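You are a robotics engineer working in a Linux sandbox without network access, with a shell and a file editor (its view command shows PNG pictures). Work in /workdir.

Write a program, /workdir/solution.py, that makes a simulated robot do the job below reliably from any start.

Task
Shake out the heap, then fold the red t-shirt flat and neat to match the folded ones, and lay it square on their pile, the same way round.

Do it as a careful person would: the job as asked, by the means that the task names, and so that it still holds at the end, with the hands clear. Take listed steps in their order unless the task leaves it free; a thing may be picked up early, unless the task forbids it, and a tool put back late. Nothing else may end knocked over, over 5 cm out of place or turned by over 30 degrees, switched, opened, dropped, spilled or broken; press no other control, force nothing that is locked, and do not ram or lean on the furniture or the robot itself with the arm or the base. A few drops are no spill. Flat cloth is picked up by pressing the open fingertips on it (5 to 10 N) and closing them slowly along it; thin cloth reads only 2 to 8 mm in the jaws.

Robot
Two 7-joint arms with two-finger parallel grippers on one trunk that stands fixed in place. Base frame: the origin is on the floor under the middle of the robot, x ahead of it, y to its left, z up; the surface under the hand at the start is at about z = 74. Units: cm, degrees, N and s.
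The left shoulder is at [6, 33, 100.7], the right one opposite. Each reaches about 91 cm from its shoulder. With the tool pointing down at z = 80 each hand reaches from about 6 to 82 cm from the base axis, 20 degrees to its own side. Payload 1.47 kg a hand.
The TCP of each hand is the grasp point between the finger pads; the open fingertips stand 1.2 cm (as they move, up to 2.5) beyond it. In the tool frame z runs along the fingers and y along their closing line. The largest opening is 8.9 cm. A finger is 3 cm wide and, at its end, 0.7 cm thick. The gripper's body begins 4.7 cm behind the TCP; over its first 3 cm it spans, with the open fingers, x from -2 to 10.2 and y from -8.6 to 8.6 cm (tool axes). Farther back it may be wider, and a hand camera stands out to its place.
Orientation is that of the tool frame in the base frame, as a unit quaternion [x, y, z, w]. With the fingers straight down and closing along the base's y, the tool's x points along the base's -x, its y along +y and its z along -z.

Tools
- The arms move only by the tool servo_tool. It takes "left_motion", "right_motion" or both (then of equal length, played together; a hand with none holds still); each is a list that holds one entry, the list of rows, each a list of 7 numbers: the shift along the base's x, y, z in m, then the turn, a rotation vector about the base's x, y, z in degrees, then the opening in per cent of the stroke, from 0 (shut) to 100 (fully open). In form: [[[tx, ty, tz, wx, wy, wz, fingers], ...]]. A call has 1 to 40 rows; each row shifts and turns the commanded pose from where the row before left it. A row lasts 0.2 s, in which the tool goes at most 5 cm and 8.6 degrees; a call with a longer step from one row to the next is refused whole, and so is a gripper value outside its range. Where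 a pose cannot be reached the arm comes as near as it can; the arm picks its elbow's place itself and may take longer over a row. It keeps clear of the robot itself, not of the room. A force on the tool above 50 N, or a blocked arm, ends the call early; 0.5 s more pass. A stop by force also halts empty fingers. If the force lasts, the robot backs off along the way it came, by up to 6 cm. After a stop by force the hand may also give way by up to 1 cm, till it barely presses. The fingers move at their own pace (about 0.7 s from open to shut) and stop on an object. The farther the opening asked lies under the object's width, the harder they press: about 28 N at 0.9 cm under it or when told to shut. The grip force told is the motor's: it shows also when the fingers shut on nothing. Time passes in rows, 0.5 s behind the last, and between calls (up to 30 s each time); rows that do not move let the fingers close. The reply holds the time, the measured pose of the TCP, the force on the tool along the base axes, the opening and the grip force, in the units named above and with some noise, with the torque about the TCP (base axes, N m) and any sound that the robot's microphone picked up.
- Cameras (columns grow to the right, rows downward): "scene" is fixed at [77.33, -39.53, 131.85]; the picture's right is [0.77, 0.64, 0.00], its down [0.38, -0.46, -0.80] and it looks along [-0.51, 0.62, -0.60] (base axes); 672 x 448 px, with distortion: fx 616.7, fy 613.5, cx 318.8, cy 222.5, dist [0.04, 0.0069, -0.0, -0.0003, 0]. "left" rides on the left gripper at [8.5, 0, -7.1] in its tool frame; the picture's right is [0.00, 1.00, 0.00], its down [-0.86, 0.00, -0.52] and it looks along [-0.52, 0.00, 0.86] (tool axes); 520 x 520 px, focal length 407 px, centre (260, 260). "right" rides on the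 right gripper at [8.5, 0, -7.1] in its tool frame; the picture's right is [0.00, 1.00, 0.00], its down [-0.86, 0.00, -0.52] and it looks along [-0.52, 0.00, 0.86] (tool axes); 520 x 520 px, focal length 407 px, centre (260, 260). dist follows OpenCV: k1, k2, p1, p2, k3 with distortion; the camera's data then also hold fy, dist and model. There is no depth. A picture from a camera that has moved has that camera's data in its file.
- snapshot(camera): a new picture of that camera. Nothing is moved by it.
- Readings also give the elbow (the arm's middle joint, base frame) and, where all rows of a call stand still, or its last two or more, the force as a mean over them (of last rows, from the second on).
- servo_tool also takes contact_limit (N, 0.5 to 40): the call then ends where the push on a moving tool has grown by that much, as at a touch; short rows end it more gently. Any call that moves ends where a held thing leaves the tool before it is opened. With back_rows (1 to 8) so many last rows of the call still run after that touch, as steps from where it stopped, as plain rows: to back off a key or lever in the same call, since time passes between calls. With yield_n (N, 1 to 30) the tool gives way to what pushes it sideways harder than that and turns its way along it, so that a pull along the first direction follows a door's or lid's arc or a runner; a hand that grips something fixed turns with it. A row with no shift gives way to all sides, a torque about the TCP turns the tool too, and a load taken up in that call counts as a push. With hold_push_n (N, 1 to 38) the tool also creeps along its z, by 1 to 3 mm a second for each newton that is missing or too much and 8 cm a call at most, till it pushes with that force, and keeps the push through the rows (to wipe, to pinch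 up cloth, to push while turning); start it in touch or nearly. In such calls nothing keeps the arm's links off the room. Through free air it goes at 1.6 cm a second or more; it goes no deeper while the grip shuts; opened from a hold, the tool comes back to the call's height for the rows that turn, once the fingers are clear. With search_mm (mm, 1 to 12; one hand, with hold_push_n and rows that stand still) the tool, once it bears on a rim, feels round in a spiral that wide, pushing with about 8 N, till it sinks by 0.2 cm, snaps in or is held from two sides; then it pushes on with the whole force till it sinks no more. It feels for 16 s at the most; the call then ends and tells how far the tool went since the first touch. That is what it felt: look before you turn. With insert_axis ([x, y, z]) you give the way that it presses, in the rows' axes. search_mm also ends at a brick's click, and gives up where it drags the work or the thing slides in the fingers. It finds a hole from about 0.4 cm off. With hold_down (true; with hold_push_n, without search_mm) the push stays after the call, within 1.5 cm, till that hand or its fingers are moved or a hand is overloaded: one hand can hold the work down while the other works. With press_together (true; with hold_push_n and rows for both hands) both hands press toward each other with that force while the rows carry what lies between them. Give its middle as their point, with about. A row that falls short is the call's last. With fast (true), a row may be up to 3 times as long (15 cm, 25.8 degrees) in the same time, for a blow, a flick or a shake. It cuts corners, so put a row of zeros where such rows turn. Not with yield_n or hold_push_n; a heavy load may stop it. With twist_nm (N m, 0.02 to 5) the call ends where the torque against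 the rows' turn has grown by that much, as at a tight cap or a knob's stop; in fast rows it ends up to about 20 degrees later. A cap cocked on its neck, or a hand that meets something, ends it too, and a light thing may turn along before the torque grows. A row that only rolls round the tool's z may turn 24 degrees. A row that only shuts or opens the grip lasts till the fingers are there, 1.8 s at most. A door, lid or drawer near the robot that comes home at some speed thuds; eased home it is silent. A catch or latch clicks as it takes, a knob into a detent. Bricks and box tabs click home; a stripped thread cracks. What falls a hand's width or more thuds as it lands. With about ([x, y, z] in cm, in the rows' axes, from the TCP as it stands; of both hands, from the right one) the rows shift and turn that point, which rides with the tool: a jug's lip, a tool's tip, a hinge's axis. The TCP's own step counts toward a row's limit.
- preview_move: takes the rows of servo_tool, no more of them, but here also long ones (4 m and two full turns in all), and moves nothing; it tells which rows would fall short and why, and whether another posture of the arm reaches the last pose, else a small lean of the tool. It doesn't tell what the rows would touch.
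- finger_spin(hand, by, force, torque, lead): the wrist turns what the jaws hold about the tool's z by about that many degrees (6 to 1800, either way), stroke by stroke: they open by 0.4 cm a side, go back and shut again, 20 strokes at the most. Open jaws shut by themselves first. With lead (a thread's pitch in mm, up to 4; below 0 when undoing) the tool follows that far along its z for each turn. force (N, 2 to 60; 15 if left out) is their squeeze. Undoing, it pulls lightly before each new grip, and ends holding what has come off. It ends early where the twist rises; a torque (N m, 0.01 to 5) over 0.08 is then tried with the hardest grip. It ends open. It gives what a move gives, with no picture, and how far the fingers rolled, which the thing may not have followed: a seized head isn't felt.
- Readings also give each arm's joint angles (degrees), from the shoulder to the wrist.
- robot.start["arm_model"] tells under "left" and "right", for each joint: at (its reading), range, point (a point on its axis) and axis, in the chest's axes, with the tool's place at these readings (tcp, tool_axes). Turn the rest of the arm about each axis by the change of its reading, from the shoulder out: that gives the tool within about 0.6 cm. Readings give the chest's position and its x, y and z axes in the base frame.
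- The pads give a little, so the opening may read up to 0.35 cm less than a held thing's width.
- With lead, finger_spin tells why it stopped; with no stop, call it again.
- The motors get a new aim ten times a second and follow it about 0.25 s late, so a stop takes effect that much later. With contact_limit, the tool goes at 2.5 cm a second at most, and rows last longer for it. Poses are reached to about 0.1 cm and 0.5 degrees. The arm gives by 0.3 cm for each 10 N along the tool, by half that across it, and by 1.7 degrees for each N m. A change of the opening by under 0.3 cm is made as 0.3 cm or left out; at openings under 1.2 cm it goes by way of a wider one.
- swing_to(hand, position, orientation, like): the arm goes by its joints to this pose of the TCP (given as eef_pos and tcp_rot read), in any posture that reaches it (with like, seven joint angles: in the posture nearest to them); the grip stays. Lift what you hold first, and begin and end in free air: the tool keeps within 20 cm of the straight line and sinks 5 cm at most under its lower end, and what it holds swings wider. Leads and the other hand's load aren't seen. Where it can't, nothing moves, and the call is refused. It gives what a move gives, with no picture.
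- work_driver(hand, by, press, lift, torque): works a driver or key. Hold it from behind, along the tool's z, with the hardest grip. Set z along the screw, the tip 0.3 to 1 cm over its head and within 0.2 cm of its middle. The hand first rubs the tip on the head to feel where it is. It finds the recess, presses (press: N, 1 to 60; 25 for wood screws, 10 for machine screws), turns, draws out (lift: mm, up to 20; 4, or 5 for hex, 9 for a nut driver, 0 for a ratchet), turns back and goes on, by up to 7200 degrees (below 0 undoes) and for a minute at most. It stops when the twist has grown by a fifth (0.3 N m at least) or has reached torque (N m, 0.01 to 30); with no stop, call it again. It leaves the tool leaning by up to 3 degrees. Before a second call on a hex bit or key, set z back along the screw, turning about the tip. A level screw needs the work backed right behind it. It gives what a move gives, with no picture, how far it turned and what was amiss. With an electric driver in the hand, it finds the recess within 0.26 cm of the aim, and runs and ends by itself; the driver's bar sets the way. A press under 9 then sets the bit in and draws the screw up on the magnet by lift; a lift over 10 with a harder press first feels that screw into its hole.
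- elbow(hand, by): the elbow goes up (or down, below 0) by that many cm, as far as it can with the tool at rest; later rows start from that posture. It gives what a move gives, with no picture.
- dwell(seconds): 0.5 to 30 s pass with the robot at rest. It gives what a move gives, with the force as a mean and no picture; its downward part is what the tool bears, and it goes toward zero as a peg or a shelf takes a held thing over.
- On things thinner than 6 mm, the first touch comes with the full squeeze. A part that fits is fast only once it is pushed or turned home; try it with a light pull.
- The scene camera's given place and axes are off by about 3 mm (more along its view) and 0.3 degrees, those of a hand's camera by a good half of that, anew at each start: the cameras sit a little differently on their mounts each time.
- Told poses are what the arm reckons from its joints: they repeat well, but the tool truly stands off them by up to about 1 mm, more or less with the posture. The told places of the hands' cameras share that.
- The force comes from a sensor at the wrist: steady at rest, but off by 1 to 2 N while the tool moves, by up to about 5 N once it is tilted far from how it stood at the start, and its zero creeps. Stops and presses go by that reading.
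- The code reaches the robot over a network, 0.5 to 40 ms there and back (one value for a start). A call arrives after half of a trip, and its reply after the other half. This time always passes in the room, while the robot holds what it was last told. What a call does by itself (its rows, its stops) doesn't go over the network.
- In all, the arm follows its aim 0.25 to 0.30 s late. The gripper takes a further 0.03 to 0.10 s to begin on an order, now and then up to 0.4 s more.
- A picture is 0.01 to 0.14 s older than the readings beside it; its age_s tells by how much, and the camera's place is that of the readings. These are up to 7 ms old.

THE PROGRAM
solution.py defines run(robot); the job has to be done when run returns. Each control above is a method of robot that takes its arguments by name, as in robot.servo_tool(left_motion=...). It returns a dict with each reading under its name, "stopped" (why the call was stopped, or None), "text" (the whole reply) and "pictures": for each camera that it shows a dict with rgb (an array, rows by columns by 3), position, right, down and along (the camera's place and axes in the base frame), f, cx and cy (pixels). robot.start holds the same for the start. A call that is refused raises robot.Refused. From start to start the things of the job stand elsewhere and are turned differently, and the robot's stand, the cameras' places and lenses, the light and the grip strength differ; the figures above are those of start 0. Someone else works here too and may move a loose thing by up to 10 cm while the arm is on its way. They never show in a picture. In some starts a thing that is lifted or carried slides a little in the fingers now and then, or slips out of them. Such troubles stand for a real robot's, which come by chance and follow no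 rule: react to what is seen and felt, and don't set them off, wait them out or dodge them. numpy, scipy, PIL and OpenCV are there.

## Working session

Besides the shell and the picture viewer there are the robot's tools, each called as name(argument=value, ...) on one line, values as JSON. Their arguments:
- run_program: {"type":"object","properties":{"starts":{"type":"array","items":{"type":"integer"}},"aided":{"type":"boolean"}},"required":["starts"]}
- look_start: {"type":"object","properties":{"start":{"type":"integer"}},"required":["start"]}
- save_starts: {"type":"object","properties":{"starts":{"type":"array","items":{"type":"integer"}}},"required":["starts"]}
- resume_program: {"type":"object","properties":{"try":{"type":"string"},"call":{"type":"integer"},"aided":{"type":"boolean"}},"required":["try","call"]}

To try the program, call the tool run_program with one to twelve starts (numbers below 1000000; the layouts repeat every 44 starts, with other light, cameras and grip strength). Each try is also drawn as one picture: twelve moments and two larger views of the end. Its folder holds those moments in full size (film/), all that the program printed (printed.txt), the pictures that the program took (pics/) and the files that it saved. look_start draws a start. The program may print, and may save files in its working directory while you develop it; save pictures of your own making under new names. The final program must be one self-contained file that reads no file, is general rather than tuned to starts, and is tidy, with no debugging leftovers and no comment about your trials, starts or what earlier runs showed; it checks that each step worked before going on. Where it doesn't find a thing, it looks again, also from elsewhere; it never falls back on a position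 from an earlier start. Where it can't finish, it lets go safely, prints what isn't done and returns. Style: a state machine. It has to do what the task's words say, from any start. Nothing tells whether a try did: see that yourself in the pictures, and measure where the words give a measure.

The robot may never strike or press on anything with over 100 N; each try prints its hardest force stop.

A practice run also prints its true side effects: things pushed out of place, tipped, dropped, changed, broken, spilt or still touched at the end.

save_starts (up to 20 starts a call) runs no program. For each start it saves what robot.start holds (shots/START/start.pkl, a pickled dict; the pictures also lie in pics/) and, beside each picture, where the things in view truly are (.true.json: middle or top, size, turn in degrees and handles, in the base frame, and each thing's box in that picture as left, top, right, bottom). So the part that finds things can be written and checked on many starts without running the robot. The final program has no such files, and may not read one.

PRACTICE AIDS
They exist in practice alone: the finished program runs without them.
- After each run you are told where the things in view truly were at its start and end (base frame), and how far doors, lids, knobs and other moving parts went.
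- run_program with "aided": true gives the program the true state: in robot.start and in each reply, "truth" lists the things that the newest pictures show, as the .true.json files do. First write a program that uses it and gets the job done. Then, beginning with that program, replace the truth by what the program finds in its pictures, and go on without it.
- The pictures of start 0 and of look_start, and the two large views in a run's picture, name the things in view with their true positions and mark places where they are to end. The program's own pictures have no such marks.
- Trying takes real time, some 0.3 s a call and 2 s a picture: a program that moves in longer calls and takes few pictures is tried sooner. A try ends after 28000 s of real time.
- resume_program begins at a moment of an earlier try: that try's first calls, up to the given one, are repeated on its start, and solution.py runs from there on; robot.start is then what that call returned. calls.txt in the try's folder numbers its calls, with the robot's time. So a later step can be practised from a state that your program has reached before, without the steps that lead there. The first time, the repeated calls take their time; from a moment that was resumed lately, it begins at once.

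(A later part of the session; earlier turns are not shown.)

View /workdir/tmp/m.png

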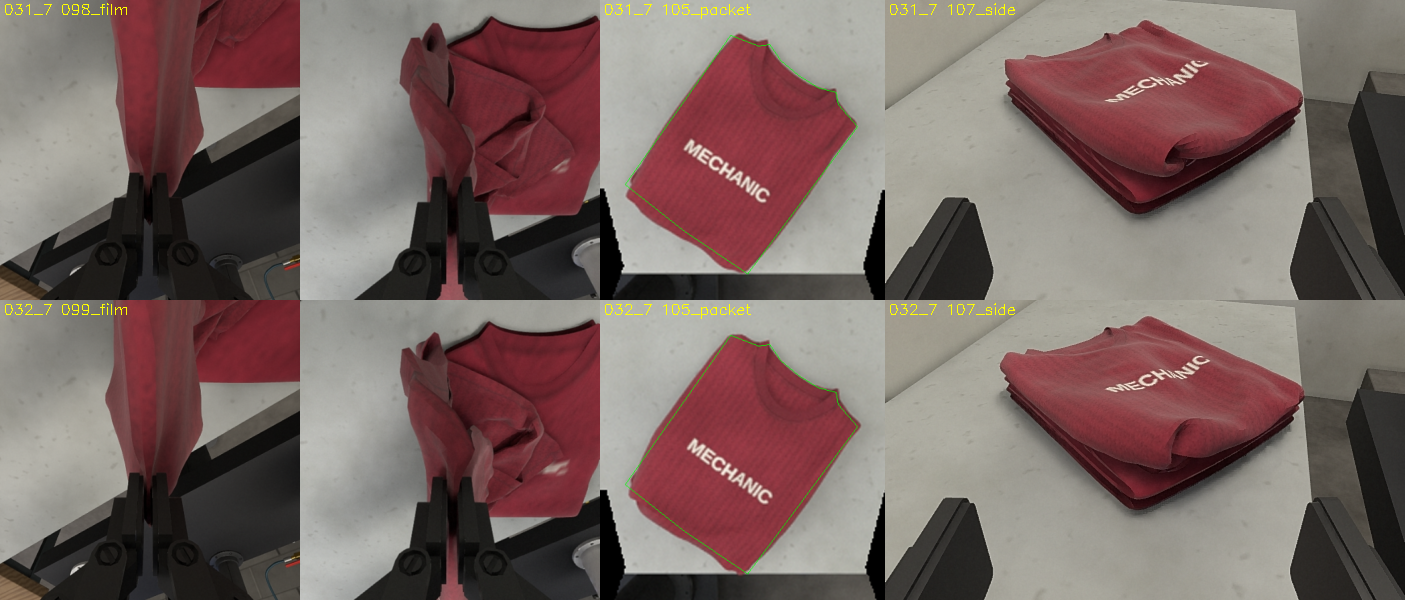

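```bash
cd /workdir && wc -l src/*.py && cat src/lib.py
```

```text
   88 src/base.py
   79 src/dev.py
   77 src/e2.py
  709 src/job.py
   32 src/kin.py
  376 src/lib.py
    3 src/main.py
 1364 total
from collections import Counter
from itertools import product

import cv2
import numpy as np
from scipy import ndimage
from scipy.spatial import cKDTree
from scipy.spatial.distance import cdist
from scipy.spatial.transform import Rotation as Rot

SIDES = ('left', 'right')
OTHER = {'left': 'right', 'right': 'left'}
SIGN = {'left': 1.0, 'right': -1.0}
TABLE_Z = 74.0
STROKE = 8.9
FINGERS_DOWN = Rot.from_quat([1, 0, 0, 0])


def vec(*v):
    return np.array(v, float)


def unit(v):
    return np.asarray(v, float) / max(np.linalg.norm(v), 1e-9)


def at(xy, z):
    return vec(xy[0], xy[1], z)


def perp(v):
    return vec(-v[1], v[0])


def heading(v):
    return float(np.degrees(np.arctan2(v[1], v[0])))


def direction(deg):
    return vec(np.cos(np.radians(deg)), np.sin(np.radians(deg)))


def wrap(deg):
    return (deg + 180.0) % 360.0 - 180.0


def aim(azimuth=0.0, tilt=0.0, spin=0.0):
    """Fingers down, then leaning by tilt toward the azimuth, with the camera on top."""
    return Rot.from_euler('ZYZ', [azimuth, -tilt, spin], degrees=True) * FINGERS_DOWN


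def tip_length(opening):
    """How far the fingertips stand beyond the TCP at an opening in cm."""
    return np.sqrt(5.5 ** 2 - (opening / 2 - 0.87) ** 2) - 3.0


def tip_shift(rot):
    """How far a lean of the tool moves what its fingertips hold."""
    return 2.0 * (rot.apply([0, 0, 1]) + (0, 0, 1))


def shoulder(side):
    return vec(6, 33 * SIGN[side], 100.7)


def stretch(side, p, rot):
    """Distance from the shoulder to the wrist for a pose; the arm is straight at 65 cm."""
    z = rot.apply([0, 0, 1])
    d = p - 24.7 * z - shoulder(side)
    along = d @ z
    return float(np.hypot(np.linalg.norm(d - along * z) - 7.6, along))


class Setback(Exception):
    """A step did not work."""


class Hands:
    """Moves the two hands along paths of poses."""

    def __init__(self, robot):
        self.robot = robot
        self.state = dict(robot.start)
        self.opening = {s: (self.width(s) if self.state[s + '_finger_force'] < 5 else 0.0) for s in SIDES}

    def pos(self, side):
        return np.array(self.state[side + '_eef_pos'], float)

    def rot(self, side):
        return Rot.from_quat(self.state[side + '_tcp_rot'])

    def force(self, side):
        return np.array(self.state[side + '_force'], float)

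    def width(self, side):
        return float(self.state[side + '_grip_width'])

    def call(self, name, **arguments):
        reply = getattr(self.robot, name)(**arguments)
        self.state.update(reply)
        return reply

    def picture(self, camera):
        return self.call('snapshot', camera=camera)['pictures'][camera]

    def play(self, poses, **options):
        """poses: for each hand a list of (position, rotation, opening), one for each row."""
        rows = {}
        for side, track in poses.items():
            p, q = self.pos(side), self.rot(side)
            rows[side] = []
            for position, rotation, opening in track:
                turn = (rotation * q.inv()).as_rotvec(degrees=True)
                percent = np.clip(100 * opening / STROKE, 0, 100)
                rows[side].append([float(v) for v in (*((position - p) / 100), *turn, percent)])
                p, q = position, rotation
            self.opening[side] = track[-1][2]
        for first in range(0, len(rows[side]), 40):
            reply = self.call('servo_tool', **{s + '_motion': [r[first:first + 40]] for s, r in rows.items()}, **options)
            if reply['stopped']:
                return False
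        return True

    def follow(self, paths, step=4.8, rest=0, **options):
        """paths: for each hand equally many waypoints (position, rotation[, opening]); None keeps a value."""
        turn = 24.0 if options.get('fast') else 8.2
        now = {s: (self.pos(s), self.rot(s), self.opening[s]) for s in paths}
        poses = {s: [] for s in paths}
        for points in zip(*paths.values()):
            goal, count = {}, 1
            for side, point in zip(paths, points):
                point = list(point) + [None] * (3 - len(point))
                p, q, w = (old if new is None else new for old, new in zip(now[side], point))
                goal[side] = (np.array(p, float), q, w)
                angle = np.degrees((q * now[side][1].inv()).magnitude())
                count = max(count, int(np.ceil(np.linalg.norm(p - now[side][0]) / step)), int(np.ceil(angle / turn)))
            for side, (p, q, w) in goal.items():
                p0, q0, _ = now[side]
                axis = (q * q0.inv()).as_rotvec()
                poses[side] += [(p0 + t * (p - p0), Rot.from_rotvec(t * axis) * q0, w) for t in np.arange(1, count + 1) / count]
            now = goal
        for side in poses:
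            poses[side] += [now[side]] * rest
        done = self.play(poses, **options)
        return done and all(np.linalg.norm(self.pos(s) - now[s][0]) < 2.0 for s in paths)

    def move(self, paths, **options):
        if not self.follow(paths, **options):
            raise Setback('a move was cut short')

    def swing(self, side, position, rot, yaw):
        """Goes to a pose by the joints, with the elbow up and the wrist unwound."""
        azimuth = heading(position[:2] - shoulder(side)[:2])
        like = [-SIGN[side] * azimuth, 0, 0, 90, 0, 70, SIGN[side] * wrap(yaw - azimuth)]
        try:
            self.call('swing_to', hand=side, position=position.tolist(), orientation=rot.as_quat().tolist(), like=[float(v) for v in like])
        except self.robot.Refused as refusal:
            say('swing refused', side, position, refusal)
            self.move({side: [(position, rot)]})

    def is_twisted(self, side):
        return abs(self.state[side + '_joint angles'][2]) > 40


# ---------------------------------------------------------------- pictures

CELL = 0.25
X0, X1, Y0, Y1 = 5.0, 105.0, -85.0, 75.0
GRID_X = np.arange(X0, X1, CELL)
GRID_Y = np.arange(Y0, Y1, CELL)
FINGER_OUTLINE = np.array([(0, 385), (52, 308), (104, 308), (124, 395), (80, 520), (0, 520)])


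def project(pic, points):
    d = np.asarray(points, float) - pic['position']
    depth = np.maximum(d @ pic['along'], 1e-3)
    u, v = d @ pic['right'] / depth, d @ pic['down'] / depth
    if 'dist' in pic:
        r2 = u * u + v * v
        gain = 1 + pic['dist'][0] * r2 + pic['dist'][1] * r2 * r2
        u, v = u * gain, v * gain
    return pic['cx'] + pic['f'] * u, pic['cy'] + pic.get('fy', pic['f']) * v


def redness(rgb):
    rgb = rgb.astype(np.float32)
    return (rgb[..., 0] - rgb[..., 1]) / (rgb[..., 0] + rgb[..., 1] + 12)


def plan_view(pictures, z):
    """The pictures of the hand cameras as one map of the plane at height z (rows: x, columns: y)."""
    grid = np.stack(np.broadcast_arrays(GRID_X[:, None], GRID_Y[None, :], z), -1)
    colour = np.zeros(grid.shape, np.uint8)
    best = np.zeros(grid.shape[:2], np.float32)
    for pic in pictures:
        clear = np.ones(pic['rgb'].shape[:2], np.uint8)
        cv2.fillPoly(clear, [FINGER_OUTLINE, FINGER_OUTLINE * (-1, 1) + (520, 0)], 0)
        u, v = (c.astype(np.float32) for c in project(pic, grid))
        seen = cv2.remap(clear, u, v, cv2.INTER_NEAREST)
        score = seen / np.linalg.norm(grid - pic['position'], axis=-1)
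        better = score > best
        colour[better] = cv2.remap(pic['rgb'], u, v, cv2.INTER_LINEAR, borderMode=cv2.BORDER_REPLICATE)[better]
        best = np.maximum(best, score)
    return colour, best > 0


def cell_points(mask):
    i, j = np.nonzero(mask)
    return np.stack([GRID_X[i], GRID_Y[j]], 1)


def blobs(mask, least=20.0):
    """Connected parts of a map mask of at least so many square cm, the largest first."""
    count, labels, stats, _ = cv2.connectedComponentsWithStats(mask.astype(np.uint8), connectivity=4)
    order = [k for k in np.argsort(-stats[:, 4]) if k and stats[k, 4] * CELL ** 2 >= least]
    return [labels == k for k in order]


def cells(points):
    points = np.atleast_2d(points)
    i = np.clip(np.round((points[:, 0] - X0) / CELL).astype(int), 0, len(GRID_X) - 1)
    j = np.clip(np.round((points[:, 1] - Y0) / CELL).astype(int), 0, len(GRID_Y) - 1)
    return i, j


def polygon_mask(points, margin=0.0):
    mask = np.zeros((len(GRID_X), len(GRID_Y)), np.uint8)
    i, j = cells(points)
    cv2.fillPoly(mask, [np.stack([j, i], 1)], 1)
    return grown(mask, margin)


def grown(mask, margin):
    return cv2.distanceTransform((mask == 0).astype(np.uint8), cv2.DIST_L2, 3) * CELL <= margin


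def normals_of(ring, reach):
    tangent = np.roll(ring, -reach, 0) - np.roll(ring, reach, 0)
    turning = np.sign(np.sum(ring[:, 0] * tangent[:, 1] - ring[:, 1] * tangent[:, 0]))
    return turning * tangent[:, ::-1] * (1, -1) / np.maximum(np.linalg.norm(tangent, axis=1, keepdims=True), 1e-6)


def rim(mask, known):
    """Points of a blob's outline and their outward normals, where the map shows what lies beyond."""
    contour = max(cv2.findContours(mask.astype(np.uint8), cv2.RETR_EXTERNAL, cv2.CHAIN_APPROX_NONE)[0], key=len)[:, 0]
    ring = ndimage.uniform_filter1d(np.stack([GRID_X[contour[:, 1]], GRID_Y[contour[:, 0]]], 1), 3, axis=0, mode='wrap')
    normals = normals_of(ring, 4)
    ring = ring + normals * CELL / 2
    keep = known[cells(ring + 0.6 * normals)] & (np.arange(len(ring)) % 2 == 0)
    return ring[keep], normals[keep]


class Frame:
    """A garment's place on the table: its first axis points to the collar, its second to the left of that."""

    def __init__(self, origin, angle):
        self.origin, self.angle = np.array(origin, float), wrap(angle)
        self.up = direction(angle)
        self.axes = np.stack([self.up, perp(self.up)])

    def world(self, points):
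        return self.origin + np.asarray(points, float) @ self.axes

    def local(self, points):
        return (np.asarray(points, float) - self.origin) @ self.axes.T


class Outline:
    """A symmetric garment outline, given by its left half, to be fitted to the rim of a blob. Its telling part counts most."""

    def __init__(self, half, telling=None):
        half = np.array(half, float)
        self.corners = np.vstack([half, half[-2:0:-1] * (1, -1)])
        closed = np.vstack([self.corners, self.corners[:1]])
        run = np.r_[0, np.cumsum(np.linalg.norm(np.diff(closed, axis=0), axis=1))]
        steps = np.arange(0, run[-1], 0.5)
        self.points = np.stack([np.interp(steps, run, closed[:, k]) for k in (0, 1)], 1)
        self.normals = normals_of(self.points, 2)
        self.weights = 1.0 + 2 * telling(self.points) if telling else np.ones(len(steps))
        self.tree = cKDTree(np.hstack([self.points, 2.5 * self.normals]))

    def guesses(self, points, normals, angles, count=8):
        """The frames for which most pairs of like-directed outline points vote."""
        points, normals = points[::3], normals[::3]
        found = []
        for angle in angles:
            axes = Frame((0, 0), angle).axes
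            i, j = np.nonzero(normals @ (self.normals[::3] @ axes).T > 0.95)
            if not len(i):
                continue
            shift = points[i] - self.points[::3][j] @ axes
            low = shift.min(0)
            index = ((shift - low) / 1.5).astype(int)
            votes = np.zeros(index.max(0) + 1, np.float32)
            np.add.at(votes, tuple(index.T), self.weights[::3][j])
            votes = cv2.GaussianBlur(votes, (3, 3), 0.8)
            peak = np.unravel_index(votes.argmax(), votes.shape)
            found.append((votes.max(), Frame(low + 1.5 * (np.array(peak) + 0.5), angle)))
        chosen = []
        for _, frame in sorted(found, key=lambda item: -item[0]):
            if all(abs(wrap(frame.angle - other.angle)) > 12 for other in chosen):
                chosen.append(frame)
        return chosen[:count]

    def refine(self, frame, points, normals, weights=1.0):
        for scale in (2.5, 2.0, 1.5, 1.2, 1.0, 0.8, 0.8, 0.8):
            local = frame.local(points)
            distance, k = self.tree.query(np.hstack([local, 2.5 * normals @ frame.axes.T]))
            n = self.normals[k]
            w = np.sqrt(np.exp(-0.5 * (distance / (1.5 * scale)) ** 2) * weights)
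            design = np.column_stack([n, local[:, 0] * n[:, 1] - local[:, 1] * n[:, 0]]) * w[:, None]
            error = np.sum((local - self.points[k]) * n, 1) * w
            step = np.linalg.solve(design.T @ design + np.diag([0.1, 0.1, 10.0]), design.T @ error)
            frame = Frame(frame.world(step[:2]), frame.angle + np.degrees(step[2]))
        return frame

    def misses(self, frame, points, normals):
        """For each point of the outline, how far it is from a rim point that faces the same way."""
        tree = cKDTree(np.hstack([frame.local(points), 2.5 * normals @ frame.axes.T]))
        return tree.query(np.hstack([self.points, 2.5 * self.normals]))[0]

    def fit(self, mask, known, outside_cost=0.15, angles=range(0, 360, 5)):
        """The best frame, and a score: cm of matched outline less a cost for cloth outside it."""
        points, normals = rim(mask, known)
        best = (None, -np.inf)
        for frame in self.guesses(points, normals, angles):
            frame = self.refine(frame, points, normals)
            matched = 0.5 * np.sum(self.weights * np.exp(-0.5 * (self.misses(frame, points, normals) / 1.3) ** 2))
            outside = np.sum(mask & ~polygon_mask(frame.world(self.corners), 2.0)) * CELL ** 2
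            best = max(best, (frame, matched - outside_cost * outside), key=lambda item: item[1])
        return best


def shoulder_line(local):
    return (local[:, 0] > -9) & (np.abs(local[:, 1]) < 18)


# Outlines in cm. The shirt's origin is between the tips of its collar, a folded one's at its middle.
SHIRT_LENGTH, BODY_HALF = 68.3, 24.0
FOLD_WIDTH, FOLD_LENGTH, WAIST = 28.0, 35.8, -34.4
PRINT_DEPTH, PRINT_SLANT = 21.0, 0.6
COLLAR = [(-2.1, 0), (-1.7, 4), (0, 7.5), (-1.6, 9.3)]
SLEEVE = [(-5.0, 20.2), (-15.6, 37), (-28.9, 29.4), (-27.4, 24.3)]
SHIRT = Outline(COLLAR + SLEEVE + [(-SHIRT_LENGTH, BODY_HALF), (-SHIRT_LENGTH, 0)], shoulder_line)
FOLDED = Outline([(15.9, 0), (16.2, 4), (17.4, 7.2), (16.0, 8.7), (14.7, 13.7), (-17.4, 13.3), (-17.9, 0)])
PILE_Z = 77.7


class Table:
    """The near, far and left edges of the table top. A wall stands at the far one."""

    def __init__(self, pictures):
        colour, seen = plan_view(pictures, TABLE_Z)
        light = np.where(seen & (redness(colour) < 0.22), colour[..., 2].astype(float), np.nan)
        self.near = self.edge(light[:, (GRID_Y > -25) & (GRID_Y < 40)], GRID_X, 42, 12)
        self.far = self.edge(light[:, (GRID_Y > 0) & (GRID_Y < 40)], GRID_X, self.near + 54, self.near + 62)
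        rows = (GRID_X > self.near + 22) & (GRID_X < self.far - 3)
        self.left = self.edge(light[rows].T, GRID_Y, 30, 72)

    @staticmethod
    def edge(light, axis, inner, outer):
        """Where the brightness first drops sharply on the way from inner to outer."""
        way = int(np.sign(outer - inner))
        drop = np.nan_to_num(way * (light[:-4] - light[4:]) / (light[4:] + light[:-4] + 30)).mean(1)
        span = np.flatnonzero((axis[2:-2] - inner) * (axis[2:-2] - outer) < 0)[::way]
        first = np.argmax(drop[span] >= 0.4 * drop[span].max())
        return float(axis[2:-2][span[first + np.argmax(drop[span[first:first + 6]])]])

    def region(self, margin):
        x, y = GRID_X[:, None], GRID_Y[None, :]
        return (x > self.near - margin) & (x < self.far + 3) & (y < self.left + margin)


def red_blobs(colour, region, least):
    red = (redness(cv2.GaussianBlur(colour, (3, 3), 0.6)) > 0.25) & region
    return blobs(ndimage.binary_fill_holes(ndimage.binary_opening(red)), least)
```

```bash
cd /workdir && cat src/job.py | head -520
```

```text
class View:
    """What the hand cameras show of the shirt."""

    def __init__(self, pictures, table, pile, z=TABLE_Z + 0.4):
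        self.colour, seen = plan_view(pictures, z)
        self.known = seen & table.region(8)
        if pile:
            self.known &= ~polygon_mask(pile.world(FOLDED.corners), 3.0)
        parts = red_blobs(self.colour, self.known, 60)
        if not parts:
            raise Setback('the shirt is not in view')
        self.mask = parts[0]
        self.points = cell_points(self.mask)
        self.rim = rim(self.mask, self.known)
        self.lettering = cell_points(~grown(~self.mask, 1.0) & (redness(self.colour) < 0.2))

    def tip(self, score, inset=2.5):
        """A place to pinch just inside the end of the cloth that scores highest, and the way that end points."""
        end = self.points[np.argmax(score)]
        way = unit(end - self.points[np.linalg.norm(self.points - end, axis=1) < 8].mean(0))
        return end - inset * way, way

    def lane(self, point, way):
        """How far the cloth reaches behind and ahead of a point along a line through it."""
        offsets = self.points - point
        along = offsets[np.abs(offsets @ perp(way)) < 0.5] @ way
        return (along.min(), along.max()) if len(along) else (0.0, 0.0)

    def collar_near(self, frame):
        """The frame near the given one that fits the collar and shoulders, if most of their outline shows."""
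        for _ in range(2):
            frame = SHIRT.refine(frame, *self.rim, shoulder_line(frame.local(self.rim[0])))
        share = np.mean(SHIRT.misses(frame, *self.rim)[shoulder_line(SHIRT.points)] < 1.5)
        print('collar', frame.origin, round(frame.angle), 'share', round(share, 2), 'print', len(self.lettering) / 16)
        return frame if share > 0.7 else None

    def open_shoulders(self):
        """The shirt's frame, wherever it lies, if its collar and shoulders lie open."""
        frame, score = SHIRT.fit(self.mask, self.known)
        print('fit', frame.origin, round(frame.angle), round(score))
        return self.collar_near(frame) if score > 90 else None

    def ink(self, frame):
        """The light points where the print of a shirt in that frame belongs."""
        local = frame.local(self.lettering)
        return self.lettering[(np.abs(local[:, 0] + PRINT_DEPTH) < 6) & (np.abs(local[:, 1]) < 13)]

    def shows_back(self, frame):
        return len(self.ink(frame)) * CELL ** 2 < 3

    def chest(self, frame):
        """The shirt's frame as its print gives it, if all of the print shows."""
        ink = self.ink(frame)
        if len(ink) * CELL ** 2 < 12:
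            return None
        middle = ink.mean(0)
        line = np.linalg.svd(ink - middle, full_matrices=False)[2][0]
        line = line * np.sign(line @ perp(frame.up))
        low, high = np.percentile((ink - middle) @ line, (1, 99))
        angle = heading(-perp(line)) - PRINT_SLANT
        return Frame(middle + (low + high) / 2 * line + PRINT_DEPTH * direction(angle), angle) if high - low > 14.5 else None

    def spread_shirt(self, collar, slack):
        """The shirt's frame, if it lies face up, straight and at its full width down to the waist."""
        frame = self.chest(collar)
        if not frame:
            return None
        levels = np.arange(-32.0, -45, -2)
        sides = np.array([self.lane(frame.world((u, 0)), perp(frame.up)) for u in levels])
        widths = sides[:, 1] - sides[:, 0]
        taper = np.degrees(np.polyfit(levels, widths, 1)[0])
        errors = (frame.angle / 3.0, taper / 7, (np.median(widths) - 46.5) / 3.5, np.linalg.norm(collar.origin - frame.origin) / 3.2)
        say('S', frame.origin, 'angle', round(frame.angle, 1), 'taper', round(taper, 1), 'sides', np.median(sides, 0), 'collar', frame.local(collar.origin), round(collar.angle - frame.angle, 1))
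        return frame if np.abs(errors).max() < slack else None

    def halved_shirt(self, slack):
        """The shirt's frame, square to its fold, if it lies folded in half straight and to the right length."""
        near = self.points[self.points[:, 0] < self.points[:, 0].min() + 8]
        guess = Frame((near[:, 0].min() + FOLD_LENGTH, (near[:, 1].min() + near[:, 1].max()) / 2), 0)
        collar = self.collar_near(guess)
        chest = collar and self.chest(collar)
        if not chest:
            return None
        axis = Frame(collar.origin, (collar.angle + chest.angle) / 2)
        lengths = [-self.lane(axis.world((0, v)), axis.up)[0] for v in (-14, 14)]
        skew = np.degrees(np.arctan2(lengths[1] - lengths[0], 28))
        frame = Frame(axis.origin, axis.angle + skew)
        low, high = self.lane(frame.world((4 - FOLD_LENGTH, 0)), perp(frame.up))
        errors = (skew / 4.5, (np.mean(lengths) - FOLD_LENGTH) / 1.8, (low + BODY_HALF) / 3.5, (high - BODY_HALF) / 3.5)
        say('H', frame.origin, round(frame.angle), 'skew', round(skew, 1), 'length', round(np.mean(lengths), 1), 'sides', vec(low, high))
        return frame if np.abs(errors).max() < slack else None

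    def is_stacked(self, pile):
        """Whether nothing stands out over the pile's edges and the print lies square on its middle line."""
        over = np.sum(self.mask & ~polygon_mask(pile.world(FOLDED.corners), 2.7)) * CELL ** 2
        top = Frame(pile.world((FOLD_LENGTH / 2, 0)), pile.angle)
        chest = self.chest(top)
        say('over', over, 'chest', chest and top.local(chest.origin), chest and round(chest.angle - pile.angle, 1))
        return over < 2 and bool(chest) and np.abs(top.local(chest.origin)).max() < 3.5 and abs(wrap(chest.angle - pile.angle)) < 9


# ---------------------------------------------------------------- how the hands stand

NEAREST, REACH = 19.0, 60.5
HAND_HULL = np.array([(x, y * sign, z) for sign in (1, -1) for x, y, z in
                      ((10.5, 5, -4.7), (10.5, 5, -11), (2.5, 8.7, -5), (-2.5, 8.7, -5), (-6, 5, -16), (0, 3, 2.5))])


def strain(side, p, rot, wall):
    """By how many cm a pose is out of the arm's easy reach or too near the wall."""
    span = stretch(side, p, rot)
    return max(span - REACH, NEAREST - span, 0) + 2 * max(p[0] + rot.apply(HAND_HULL)[:, 0].max() + 2.5 - wall, 0)


def leaning(side, p, yaw, wall, lean=(0.0, 0.0)):
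    """The tool turned to yaw with its fingers leaning by lean (degrees toward x and y), and further as reach and the wall need."""
    outward = unit(p[:2] - shoulder(side)[:2])
    best = (np.inf, None)
    for extra in sorted(range(-45, 110, 3), key=abs):
        v = lean + extra * outward
        rot = aim(heading(v), np.linalg.norm(v), yaw - heading(v))
        best = min(best, (strain(side, p, rot, wall), rot), key=lambda item: item[0])
        if best[0] == 0:
            break
    return best[1]


def arm_line(side, p, rot):
    """Points along the hand, its camera and the forearm."""
    hand = p + rot.apply([(0, 0, -5), (8.5, 0, -7), (0, 0, -15), (0, 0, -24.7)])
    back = unit(shoulder(side) + vec(0, 0, 22) - hand[-1])
    return np.vstack([hand, hand[-1] + np.outer((8, 16, 24), back)])


def pinch_stances(spots, wall, later_turn):
    """For each hand the yaw and lean that put both fingertips down at its spot, closing as nearly as may be as asked."""
    options = {}
    for side, (xy, closing) in spots.items():
        outward, p = heading(xy - shoulder(side)[:2]), at(xy, 78)
        options[side] = []
        for flip, twist, tilt in product((90, -90), range(-90, 91, 10), range(0, 61, 10)):
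            spin = wrap(heading(closing) + flip + twist - outward)
            wind, rot = max(abs(spin), abs(spin + later_turn)), aim(outward + spin, tilt)
            if wind < 150 and strain(side, p, rot, wall) < 1:
                options[side].append((abs(twist) + 0.6 * tilt + 0.05 * wind, outward + spin, tilt, arm_line(side, p, rot)))
        if not options[side]:
            raise Setback('the cloth is out of reach')
        options[side] = sorted(options[side], key=lambda option: option[0])[:40]

    def cost(choice):
        gap = cdist(choice[0][3], choice[1][3]).min() if len(choice) == 2 else np.inf
        return sum(option[0] for option in choice) + 10 * max(19.5 - gap, 0)

    return {side: option[1:3] for side, option in zip(options, min(product(*options.values()), key=cost))}


class Pushes:
    """Pushes with two upright fingertips on the pile's sides and near end. Places in the plane are complex numbers here."""

    GYRATION = 14.0

    def __init__(self):
        edges = ((90, 14.2, range(-8, 11, 2)), (-90, 14.2, range(-10, 9, 2)), (0, 18.0, range(-6, 7, 2)))
        rows = [(inward, depth, offset, travel) for inward, depth, offsets in edges for offset in offsets
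                for travel in (*np.arange(1.0, 8), *np.arange(8.0, 29, 2)) if abs(offset) * travel < self.GYRATION ** 2]
        self.inward, depth, self.offset, self.travel = np.array(rows).T
        self.way = np.exp(1j * np.radians(self.inward))
        self.place = (1j * self.offset - depth - 1.4) * self.way

    def after(self, origin, angle, part=1.0):
        turn = -part * self.travel * self.offset / self.GYRATION ** 2
        return origin + part * self.travel * np.sinc(turn / (2 * np.pi)) * self.way * np.exp(1j * (angle + turn / 2)), angle + turn

    def reached(self, side, origin, angle):
        """Which pushes an arm reaches from beginning to end with its camera turned away from the pile."""
        fine, spins = True, []
        for (o, a), gap in (((origin, angle), 3.0), (self.after(origin, angle), 0.0)):
            arm = o + np.exp(1j * a) * (self.place - gap * self.way) - complex(*shoulder(side)[:2])
            spins.append(np.angle(-self.way * np.exp(1j * a) / arm, deg=True))
            fine = fine & (np.abs(arm) > 26) & (np.abs(arm) < 69) & (np.abs(spins[-1]) < 158)
        return fine & (np.abs(spins[1] - spins[0]) < 180)

    def best(self, pile, goal, place_weight, left_limit):
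        """The first of the one or two pushes that take the pile nearest to the goal: its hand, place and the frames on the way."""
        start = complex(*pile.origin), np.radians(pile.angle)

        def effort(origin, angle):
            allowed = self.reached('left', origin, angle) | self.reached('right', origin, angle)
            return np.where(allowed & (self.after(origin, angle)[0].imag < left_limit), 0.5 + 0.02 * self.travel, np.inf)

        def miss(origin, angle):
            return np.hypot(place_weight * np.abs(origin - complex(*goal.origin)), 12 * (angle - np.radians(goal.angle)))

        first = self.after(*start)
        column = first[0][:, None], first[1][:, None]
        total = effort(*start) + np.minimum(miss(*first), (effort(*column) + miss(*self.after(*column))).min(1))
        k = int(np.argmin(total))
        if total[k] >= miss(*start):
            return None
        poses = (self.after(*start, part) for part in np.linspace(0, 1, 2 + int(self.travel[k] / 3)))
        frames = [Frame((o[k].real, o[k].imag), np.degrees(a[k])) for o, a in poses]
        side = 'right' if self.reached('right', *start)[k] else 'left'
        return side, vec(self.place[k].real, self.place[k].imag), self.inward[k], frames


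# ---------------------------------------------------------------- looking and handling

class Worker:
    """What the robot can do at the table."""

    def __init__(self, robot):
        self.hands = Hands(robot)
        self.pushes = Pushes()
        self.table = self.pile = None
        self.yaw = {s: 0.0 for s in SIDES}

    def lookout(self, side):
        near, left = (self.table.near, self.table.left) if self.table else (27.0, 52.0)
        return vec(near + 17, left - (22 if side == 'left' else 60), 133), aim(0, 40), STROKE

    def withdraw(self, sides=SIDES):
        hands = self.hands
        hands.follow({s: [self.lookout(s)] for s in sides})
        for side in sides:
            position, rot, _ = self.lookout(side)
            if hands.is_twisted(side) or np.linalg.norm(hands.pos(side) - position) > 2:
                hands.swing(side, position, rot, 0)

    def look(self, z=TABLE_Z + 0.4):
        self.withdraw()
        view = View([self.hands.picture(s) for s in SIDES], self.table, self.pile, z)
        self.view = view  # dev
        return view

    def picture_from_above(self, xy):
        self.hands.follow({'right': [(at(xy - (6, 0), 133), aim(0, 34), STROKE)]})
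        return self.hands.picture('right')

    def pile_in(self, picture, z=PILE_Z, angles=range(0, 360, 5)):
        colour, seen = plan_view([picture], z)
        fits = [FOLDED.fit(m, seen, 0.005, angles) for m in red_blobs(colour, self.table.region(6), 700)]
        frame, score = max(fits, key=lambda item: item[1], default=(None, 0))
        if frame: print('pile', frame.origin, frame.angle, score)
        if frame: note(self, 'pile', polys=[frame.world(FOLDED.corners)], colour=colour)
        return frame if score > 45 else None

    def look_at_pile(self, expected, z=PILE_Z, leeway=40):
        for shift in ((0, 0), (-4, -8), (-4, 10)):
            pile = self.pile_in(self.picture_from_above(expected.origin + shift), z, expected.angle + np.arange(-leeway, leeway, 5))
            if pile:
                return pile
        raise Setback('the pile is not in view')

    def pile_edge(self):
        """How far to the right the table is free."""
        return max(self.pile.world(FOLDED.corners)[:, 1].max(), self.table.left - 80)

    def free_middle(self):
        return (self.table.left + self.pile_edge()) / 2

    # ---- cloth

    def pose(self, side, p, yaw, lean=(0.0, 0.0)):
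        """The pose that has the fingertips where those of an upright hand at p are."""
        rot = leaning(side, vec(*p), yaw, self.table.far, lean)
        return vec(*p) - tip_shift(rot), rot

    def grip(self, side):
        return self.hands.pos(side) + tip_shift(self.hands.rot(side))

    def hover(self, side, p, yaw, lean, opening):
        """Brings a free hand to a place above p, well off the wall."""
        above = vec(min(p[0], self.table.far - 19), p[1], p[2] + 17)
        self.hands.swing(side, *self.pose(side, above, yaw, lean), yaw)
        self.hands.opening[side] = opening

    def pinch(self, spots, opening=5.0, later_turn=0.0, floor=TABLE_Z):
        """spots: for each hand the place and the closing direction. Presses the fingertips down and shuts them."""
        hands, paths = self.hands, {}
        crowded = len(spots) == 2 and spots['left'][0][1] - spots['right'][0][1] < 20
        for side, (yaw, tilt) in pinch_stances(spots, self.table.far, later_turn).items():
            self.yaw[side], rot = yaw, aim(yaw, tilt)
            low = at(spots[side][0], floor + 0.9 + 1.5 * np.sin(np.radians(tilt))) - tip_length(opening) * rot.apply([0, 0, 1])
            self.hover(side, low + vec(0, 8 * SIGN[side] * crowded, 0), yaw, tilt * direction(yaw), opening)
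            paths[side] = [(low + vec(0, 0, height), rot) for height in (6, 3, 1, 0)]
            print('  stance', side, spots[side][0], round(yaw), tilt)
        hands.move(paths)
        rest = {s: hands.force(s)[2] for s in spots}
        press = dict(hold_push_n=7.0, insert_axis=[0, 0, -1])
        for _ in range(4):
            hands.follow({s: [(None, None)] for s in spots}, rest=3, **press)
            if all(hands.force(s)[2] - rest[s] > 4 for s in spots):
                break
        for _ in range(4):
            closing = {s: [(hands.pos(s) + vec(0, 0, 0.04 * k), hands.rot(s), max(hands.width(s) * (1 - k / 5) - 0.5 * (hands.width(s) < 1.5), 0))
                           for k in range(1, 6)] for s in spots}
            if hands.play(closing, **press):
                break

    def holds(self, side):
        return 0.08 <= self.hands.width(side) < 2.5

    def check_hold(self, sides):
        if not all(self.holds(s) for s in sides):
            raise Setback('a hand is empty')

    def carry(self, paths, lean=None, **options):
        """paths: for each hand the waypoints of its grip; lean: for each hand how its fingers are to lean."""
        lean = lean or {}
        self.hands.move({s: [self.pose(s, p, self.yaw[s], lean.get(s, (0, 0))) for p in points] for s, points in paths.items()}, **options)
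        self.check_hold(paths)

    def held_line(self):
        """The way from the right hand's grip to the left one's."""
        return (self.grip('left') - self.grip('right'))[:2]

    def carry_line(self, middles, span, across=vec(0, 1), **options):
        """Carries the held edge, which runs from the right hand along across, through the given places of its middle."""
        self.carry({s: [vec(*m) + at(SIGN[s] * span / 2 * across, 0) for m in middles] for s in SIDES}, **options)

    def swing_line(self, middle, span, across=vec(0, 1), lean=None):
        """Takes the held edge to a new middle and turns it, and the hands with it, till it runs along across."""
        hands, lean = self.hands, lean or {}
        start, angle = (self.grip('left') + self.grip('right')) / 2, heading(self.held_line())
        turn = wrap(heading(across) - angle)
        paths = {s: [] for s in SIDES}
        for t in np.linspace(0, 1, 3 + int(abs(turn) / 15))[1:]:
            for side in SIDES:
                p = start + t * (middle - start) + at(SIGN[side] * span / 2 * direction(angle + t * turn), 0)
                paths[side].append(self.pose(side, p, self.yaw[side] + t * turn, lean.get(side, (0, 0))))
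        hands.move(paths)
        for side in SIDES:
            self.yaw[side] += turn
        self.check_hold(SIDES)

    def raise_hands(self, sides, by):
        self.carry({s: [self.grip(s) + vec(0, 0, by)] for s in sides})

    def tighten(self, most, force=3.5):
        """Draws the hands apart till the cloth between them is taut; returns their distance."""
        hands, across = self.hands, at(unit(self.held_line()), 0)
        hands.follow({s: [(hands.pos(s) + SIGN[s] * most / 2 * across, None)] for s in SIDES}, contact_limit=force)
        return float(np.linalg.norm(self.held_line()))

    def shake(self, sides, times, depth=12.0):
        hands = self.hands
        hands.play({s: [(hands.pos(s) - vec(0, 0, dz), hands.rot(s), 0.0) for dz in (depth, 0) * times + (0,)] for s in sides}, fast=True)
        self.check_hold(sides)

    def let_go(self, sides, opening=4.5):
        hands = self.hands
        hands.follow({s: [(hands.pos(s) + vec(0, 0, 0.05), None, opening)] for s in sides}, rest=1)
        hands.follow({s: [(hands.pos(s) + vec(0, 0, 9) - 3 * hands.rot(s).apply([0, 0, 1]), None)] for s in sides})

    def put_down(self):
        """Lets go of whatever the hands hold; what hangs from them is first taken to the free part of the table. Tells whether it was."""
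        hands = self.hands
        holding = [s for s in SIDES if self.holds(s)]
        idle = [s for s in SIDES if s not in holding]
        hanging = any(hands.pos(s)[2] > TABLE_Z + 12 for s in holding)
        if idle:
            self.let_go(idle)
            hands.follow({s: [(vec(38, 50 * SIGN[s], 135), aim(0, 50), STROKE)] for s in idle})
        if hanging:
            middle = np.mean([hands.pos(s) for s in holding], axis=0)
            y = self.free_middle() + 6
            way = [at(middle, 150), vec(self.table.near + 32, y, 150), vec(self.table.near + 14, y, 84)]
            hands.follow({s: [self.pose(s, p + at(hands.pos(s) - middle, 0), self.yaw[s]) for p in way] for s in holding})
        if holding:
            self.let_go(holding)
        return hanging

    def take_end(self, view, score):
        """Pinches the end of the shirt that scores highest among those in reach; returns the hand that has it."""
        table, (x, y) = self.table, view.points.T
        reach = {s: np.linalg.norm(view.points - shoulder(s)[:2], axis=1) for s in SIDES}
        fine = (x > table.near - 1) & (x < table.far - 5) & (y < table.left + 1) & (np.minimum(*reach.values()) < 76)
        spot, way = view.tip(np.where(fine, score, -np.inf))
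        side = min(SIDES, key=lambda s: max(np.linalg.norm(spot - shoulder(s)[:2]), 72) + (s == 'left'))
        note(self, 'heap', spots=[spot])
        self.pinch({side: (spot, perp(way))}, 6.0)
        self.raise_hands([side], 14)
        return side

    def hang_by_shoulders(self, view, frame, later_angle):
        """Takes the shirt up by its shoulders and shakes it; returns the distance of the hands."""
        spots = {}
        for side in SIDES:
            is_farther = SIGN[side] * frame.angle < -25
            spot = frame.world(((-7.3, 19.5) if is_farther else (-6.5, 17.0)) * vec(1, SIGN[side]))
            spots[side] = spot + min(view.lane(spot, frame.up)[1] - 1.2, 0) * frame.up
        note(self, 'diag', polys=[frame.world(SHIRT.corners)], spots=spots.values())
        self.pinch({s: (spots[s], frame.up) for s in SIDES}, later_turn=later_angle - frame.angle)
        y = self.free_middle()
        self.raise_hands(SIDES, 9)
        self.swing_line(vec(42, y, 146), np.linalg.norm(self.held_line()) - 2)
        span = self.tighten(9, 2.5) - 1.5
        print('S span', round(span + 1.5, 1))
        self.carry_line([(42, y, 148)], span)
        self.shake(SIDES, 3)
        return span

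    # ---- pile

    def push_pile(self, side, place, inward, frames):
        """One push with the open fingertips against the pile's edge."""
        hands = self.hands

        def pose(frame, gap=0.0, lift=0.0):
            tips = at(frame.world(place - gap * direction(inward)), TABLE_Z + 0.7 + lift)
            return tips + vec(0, 0, tip_length(STROKE)), aim(frame.angle + inward + 180), STROKE

        first, last = frames[0], frames[-1]
        self.hover(side, pose(first, 3)[0], first.angle + inward + 180, (0, 0), STROKE)
        if hands.follow({side: [pose(first, 3, 6)]}) and hands.follow({side: [pose(first, 3)]}, contact_limit=8.0):
            hands.follow({side: [pose(frame) for frame in frames]}, step=1.6)
        back = hands.pos(side) - at(2.5 * direction(last.angle + inward), 0)
        hands.follow({side: [(back, None)]})
        hands.follow({side: [self.pose(side, hands.pos(side) + vec(0, 0, 22), last.angle + inward + 180)]})
        print('push', side, inward, place, '->', last.origin, round(last.angle))
        if side == 'left':
            self.withdraw(['left'])

    def drag_pile(self, goal):
        """Presses the open fingertips on the pile and draws it to the goal."""
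        hands, spot = self.hands, self.pile.world((-2, 0))
        yaw = heading(spot - shoulder('right')[:2])
        top = at(spot, PILE_Z + 1.0 + tip_length(STROKE))
        self.hover('right', top, yaw, (0, 0), STROKE)
        hands.move({'right': [(top + vec(0, 0, 2), aim(yaw)), (top, None)]})
        press = dict(hold_push_n=8.0, insert_axis=[0, 0, -1])
        hands.follow({'right': [(None, None)]}, rest=7, **press)
        shift = goal.origin - self.pile.origin
        hands.follow({'right': [(hands.pos('right') + at(shift + 1.2 * unit(shift), 0), None)]}, step=1.2, **press)
        hands.follow({'right': [(hands.pos('right') + vec(0, 0, 14), None)]})
        print('drag', shift)

    def slide_pile(self, goal, loaded):
        """Pushes the pile, and drags it if nothing lies on it, to the goal; returns how far off it is left."""
        for _ in range(8):
            off, turned = np.linalg.norm(self.pile.origin - goal.origin), abs(wrap(self.pile.angle - goal.angle)) > 7
            if off < 1.8 and not turned:
                break
            if loaded:
                push = self.pushes.best(self.pile, goal, 1.0, np.inf)
            else:
                push = self.pushes.best(self.pile, goal, 0.15, max(goal.origin[1], self.pile.origin[1]) + 2) if turned else None
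            if push:
                self.push_pile(*push)
            elif loaded or off < 1.8:
                break
            else:
                self.drag_pile(goal)
            self.pile = self.look_at_pile(push[-1][-1] if push else Frame(goal.origin, self.pile.angle), PILE_Z + 1.2 * loaded)
            print('  at', self.pile.origin, round(self.pile.angle), 'goal', goal.origin, round(goal.angle))
        say('slid', _, self.pile.origin - goal.origin, round(self.pile.angle - goal.angle))
        return np.linalg.norm(self.pile.origin - goal.origin)


# ---------------------------------------------------------------- the job

class Job(Worker):
    """The state machine. Each state looks whether the one before it worked, acts, and names the next."""

    MOST_VISITS = 12

    def __init__(self, robot):
        super().__init__(robot)
        self.visits = Counter()
        self.home = None
        self.spreads = 0
        self.loaded = False
        self.faults = []

    def slack(self):
        """Tolerances widen a little each time the folding has to be begun again."""
        return 1 + 0.15 * self.visits['start_over']

    def survey(self):
        hands = self.hands
        for side in SIDES:
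            position, rot, _ = self.lookout(side)
            position[1] = 22 if side == 'left' else -48
            hands.swing(side, position, rot, 0)
        pictures = [hands.picture(s) for s in SIDES]
        self.table = Table(pictures)
        print('table', vars(self.table))
        self.pile = self.pile_in(pictures[1]) or self.look_at_pile(Frame((self.table.near + 28, -45), 0), leeway=180)
        return 'shake_out'

    def shake_out(self):
        """Hangs the shirt from one end, takes the end that hung lowest with the other hand and lays it out between them."""
        hands, table = self.hands, self.table
        view = self.look()
        frame = view.open_shoulders()
        if frame and not view.shows_back(frame):
            first = self.take_end(view, frame.local(view.points) @ (0.4, -1))
        else:
            first = self.take_end(view, np.linalg.norm(view.points - view.points.mean(0), axis=1))
        second, sign = OTHER[first], SIGN[first]
        x = float(np.clip(table.near + 22, 44, 50))
        y = self.free_middle() - (12 if first == 'right' else 0)
        self.yaw[first] = -30.0 * sign
        hands.follow({second: [(vec(40, y - 50 * sign, 135), aim(0, 50))]})
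        self.carry({first: [at(hands.pos(first), 112), (x, y, 162)]})
        self.shake([first], 3)
        self.carry({first: [(x, y - 3 * sign, 157), (x, y + 6 * sign, 152), (x, y + 38 * sign, 120)]}, step=3.0)
        hands.follow({second: [(vec(x - 6, y - 10 * sign, 122), aim(0, 35))]})
        view = View([hands.picture(second)], table, self.pile)
        self.view = view  # dev
        spot, way = view.tip(np.linalg.norm(view.points - hands.pos(first)[:2], axis=1), 2.2)
        note(self, 'tail', spots=[spot])
        self.pinch({second: (spot, perp(way))})
        self.raise_hands([second], 15)
        self.yaw = {s: 0.0 for s in SIDES}
        y = self.free_middle()
        self.carry_line([(x + 4, y, 132)], min(np.linalg.norm(hands.pos('left') - hands.pos('right')) + 10, 64))
        span = self.tighten(26) - 3
```

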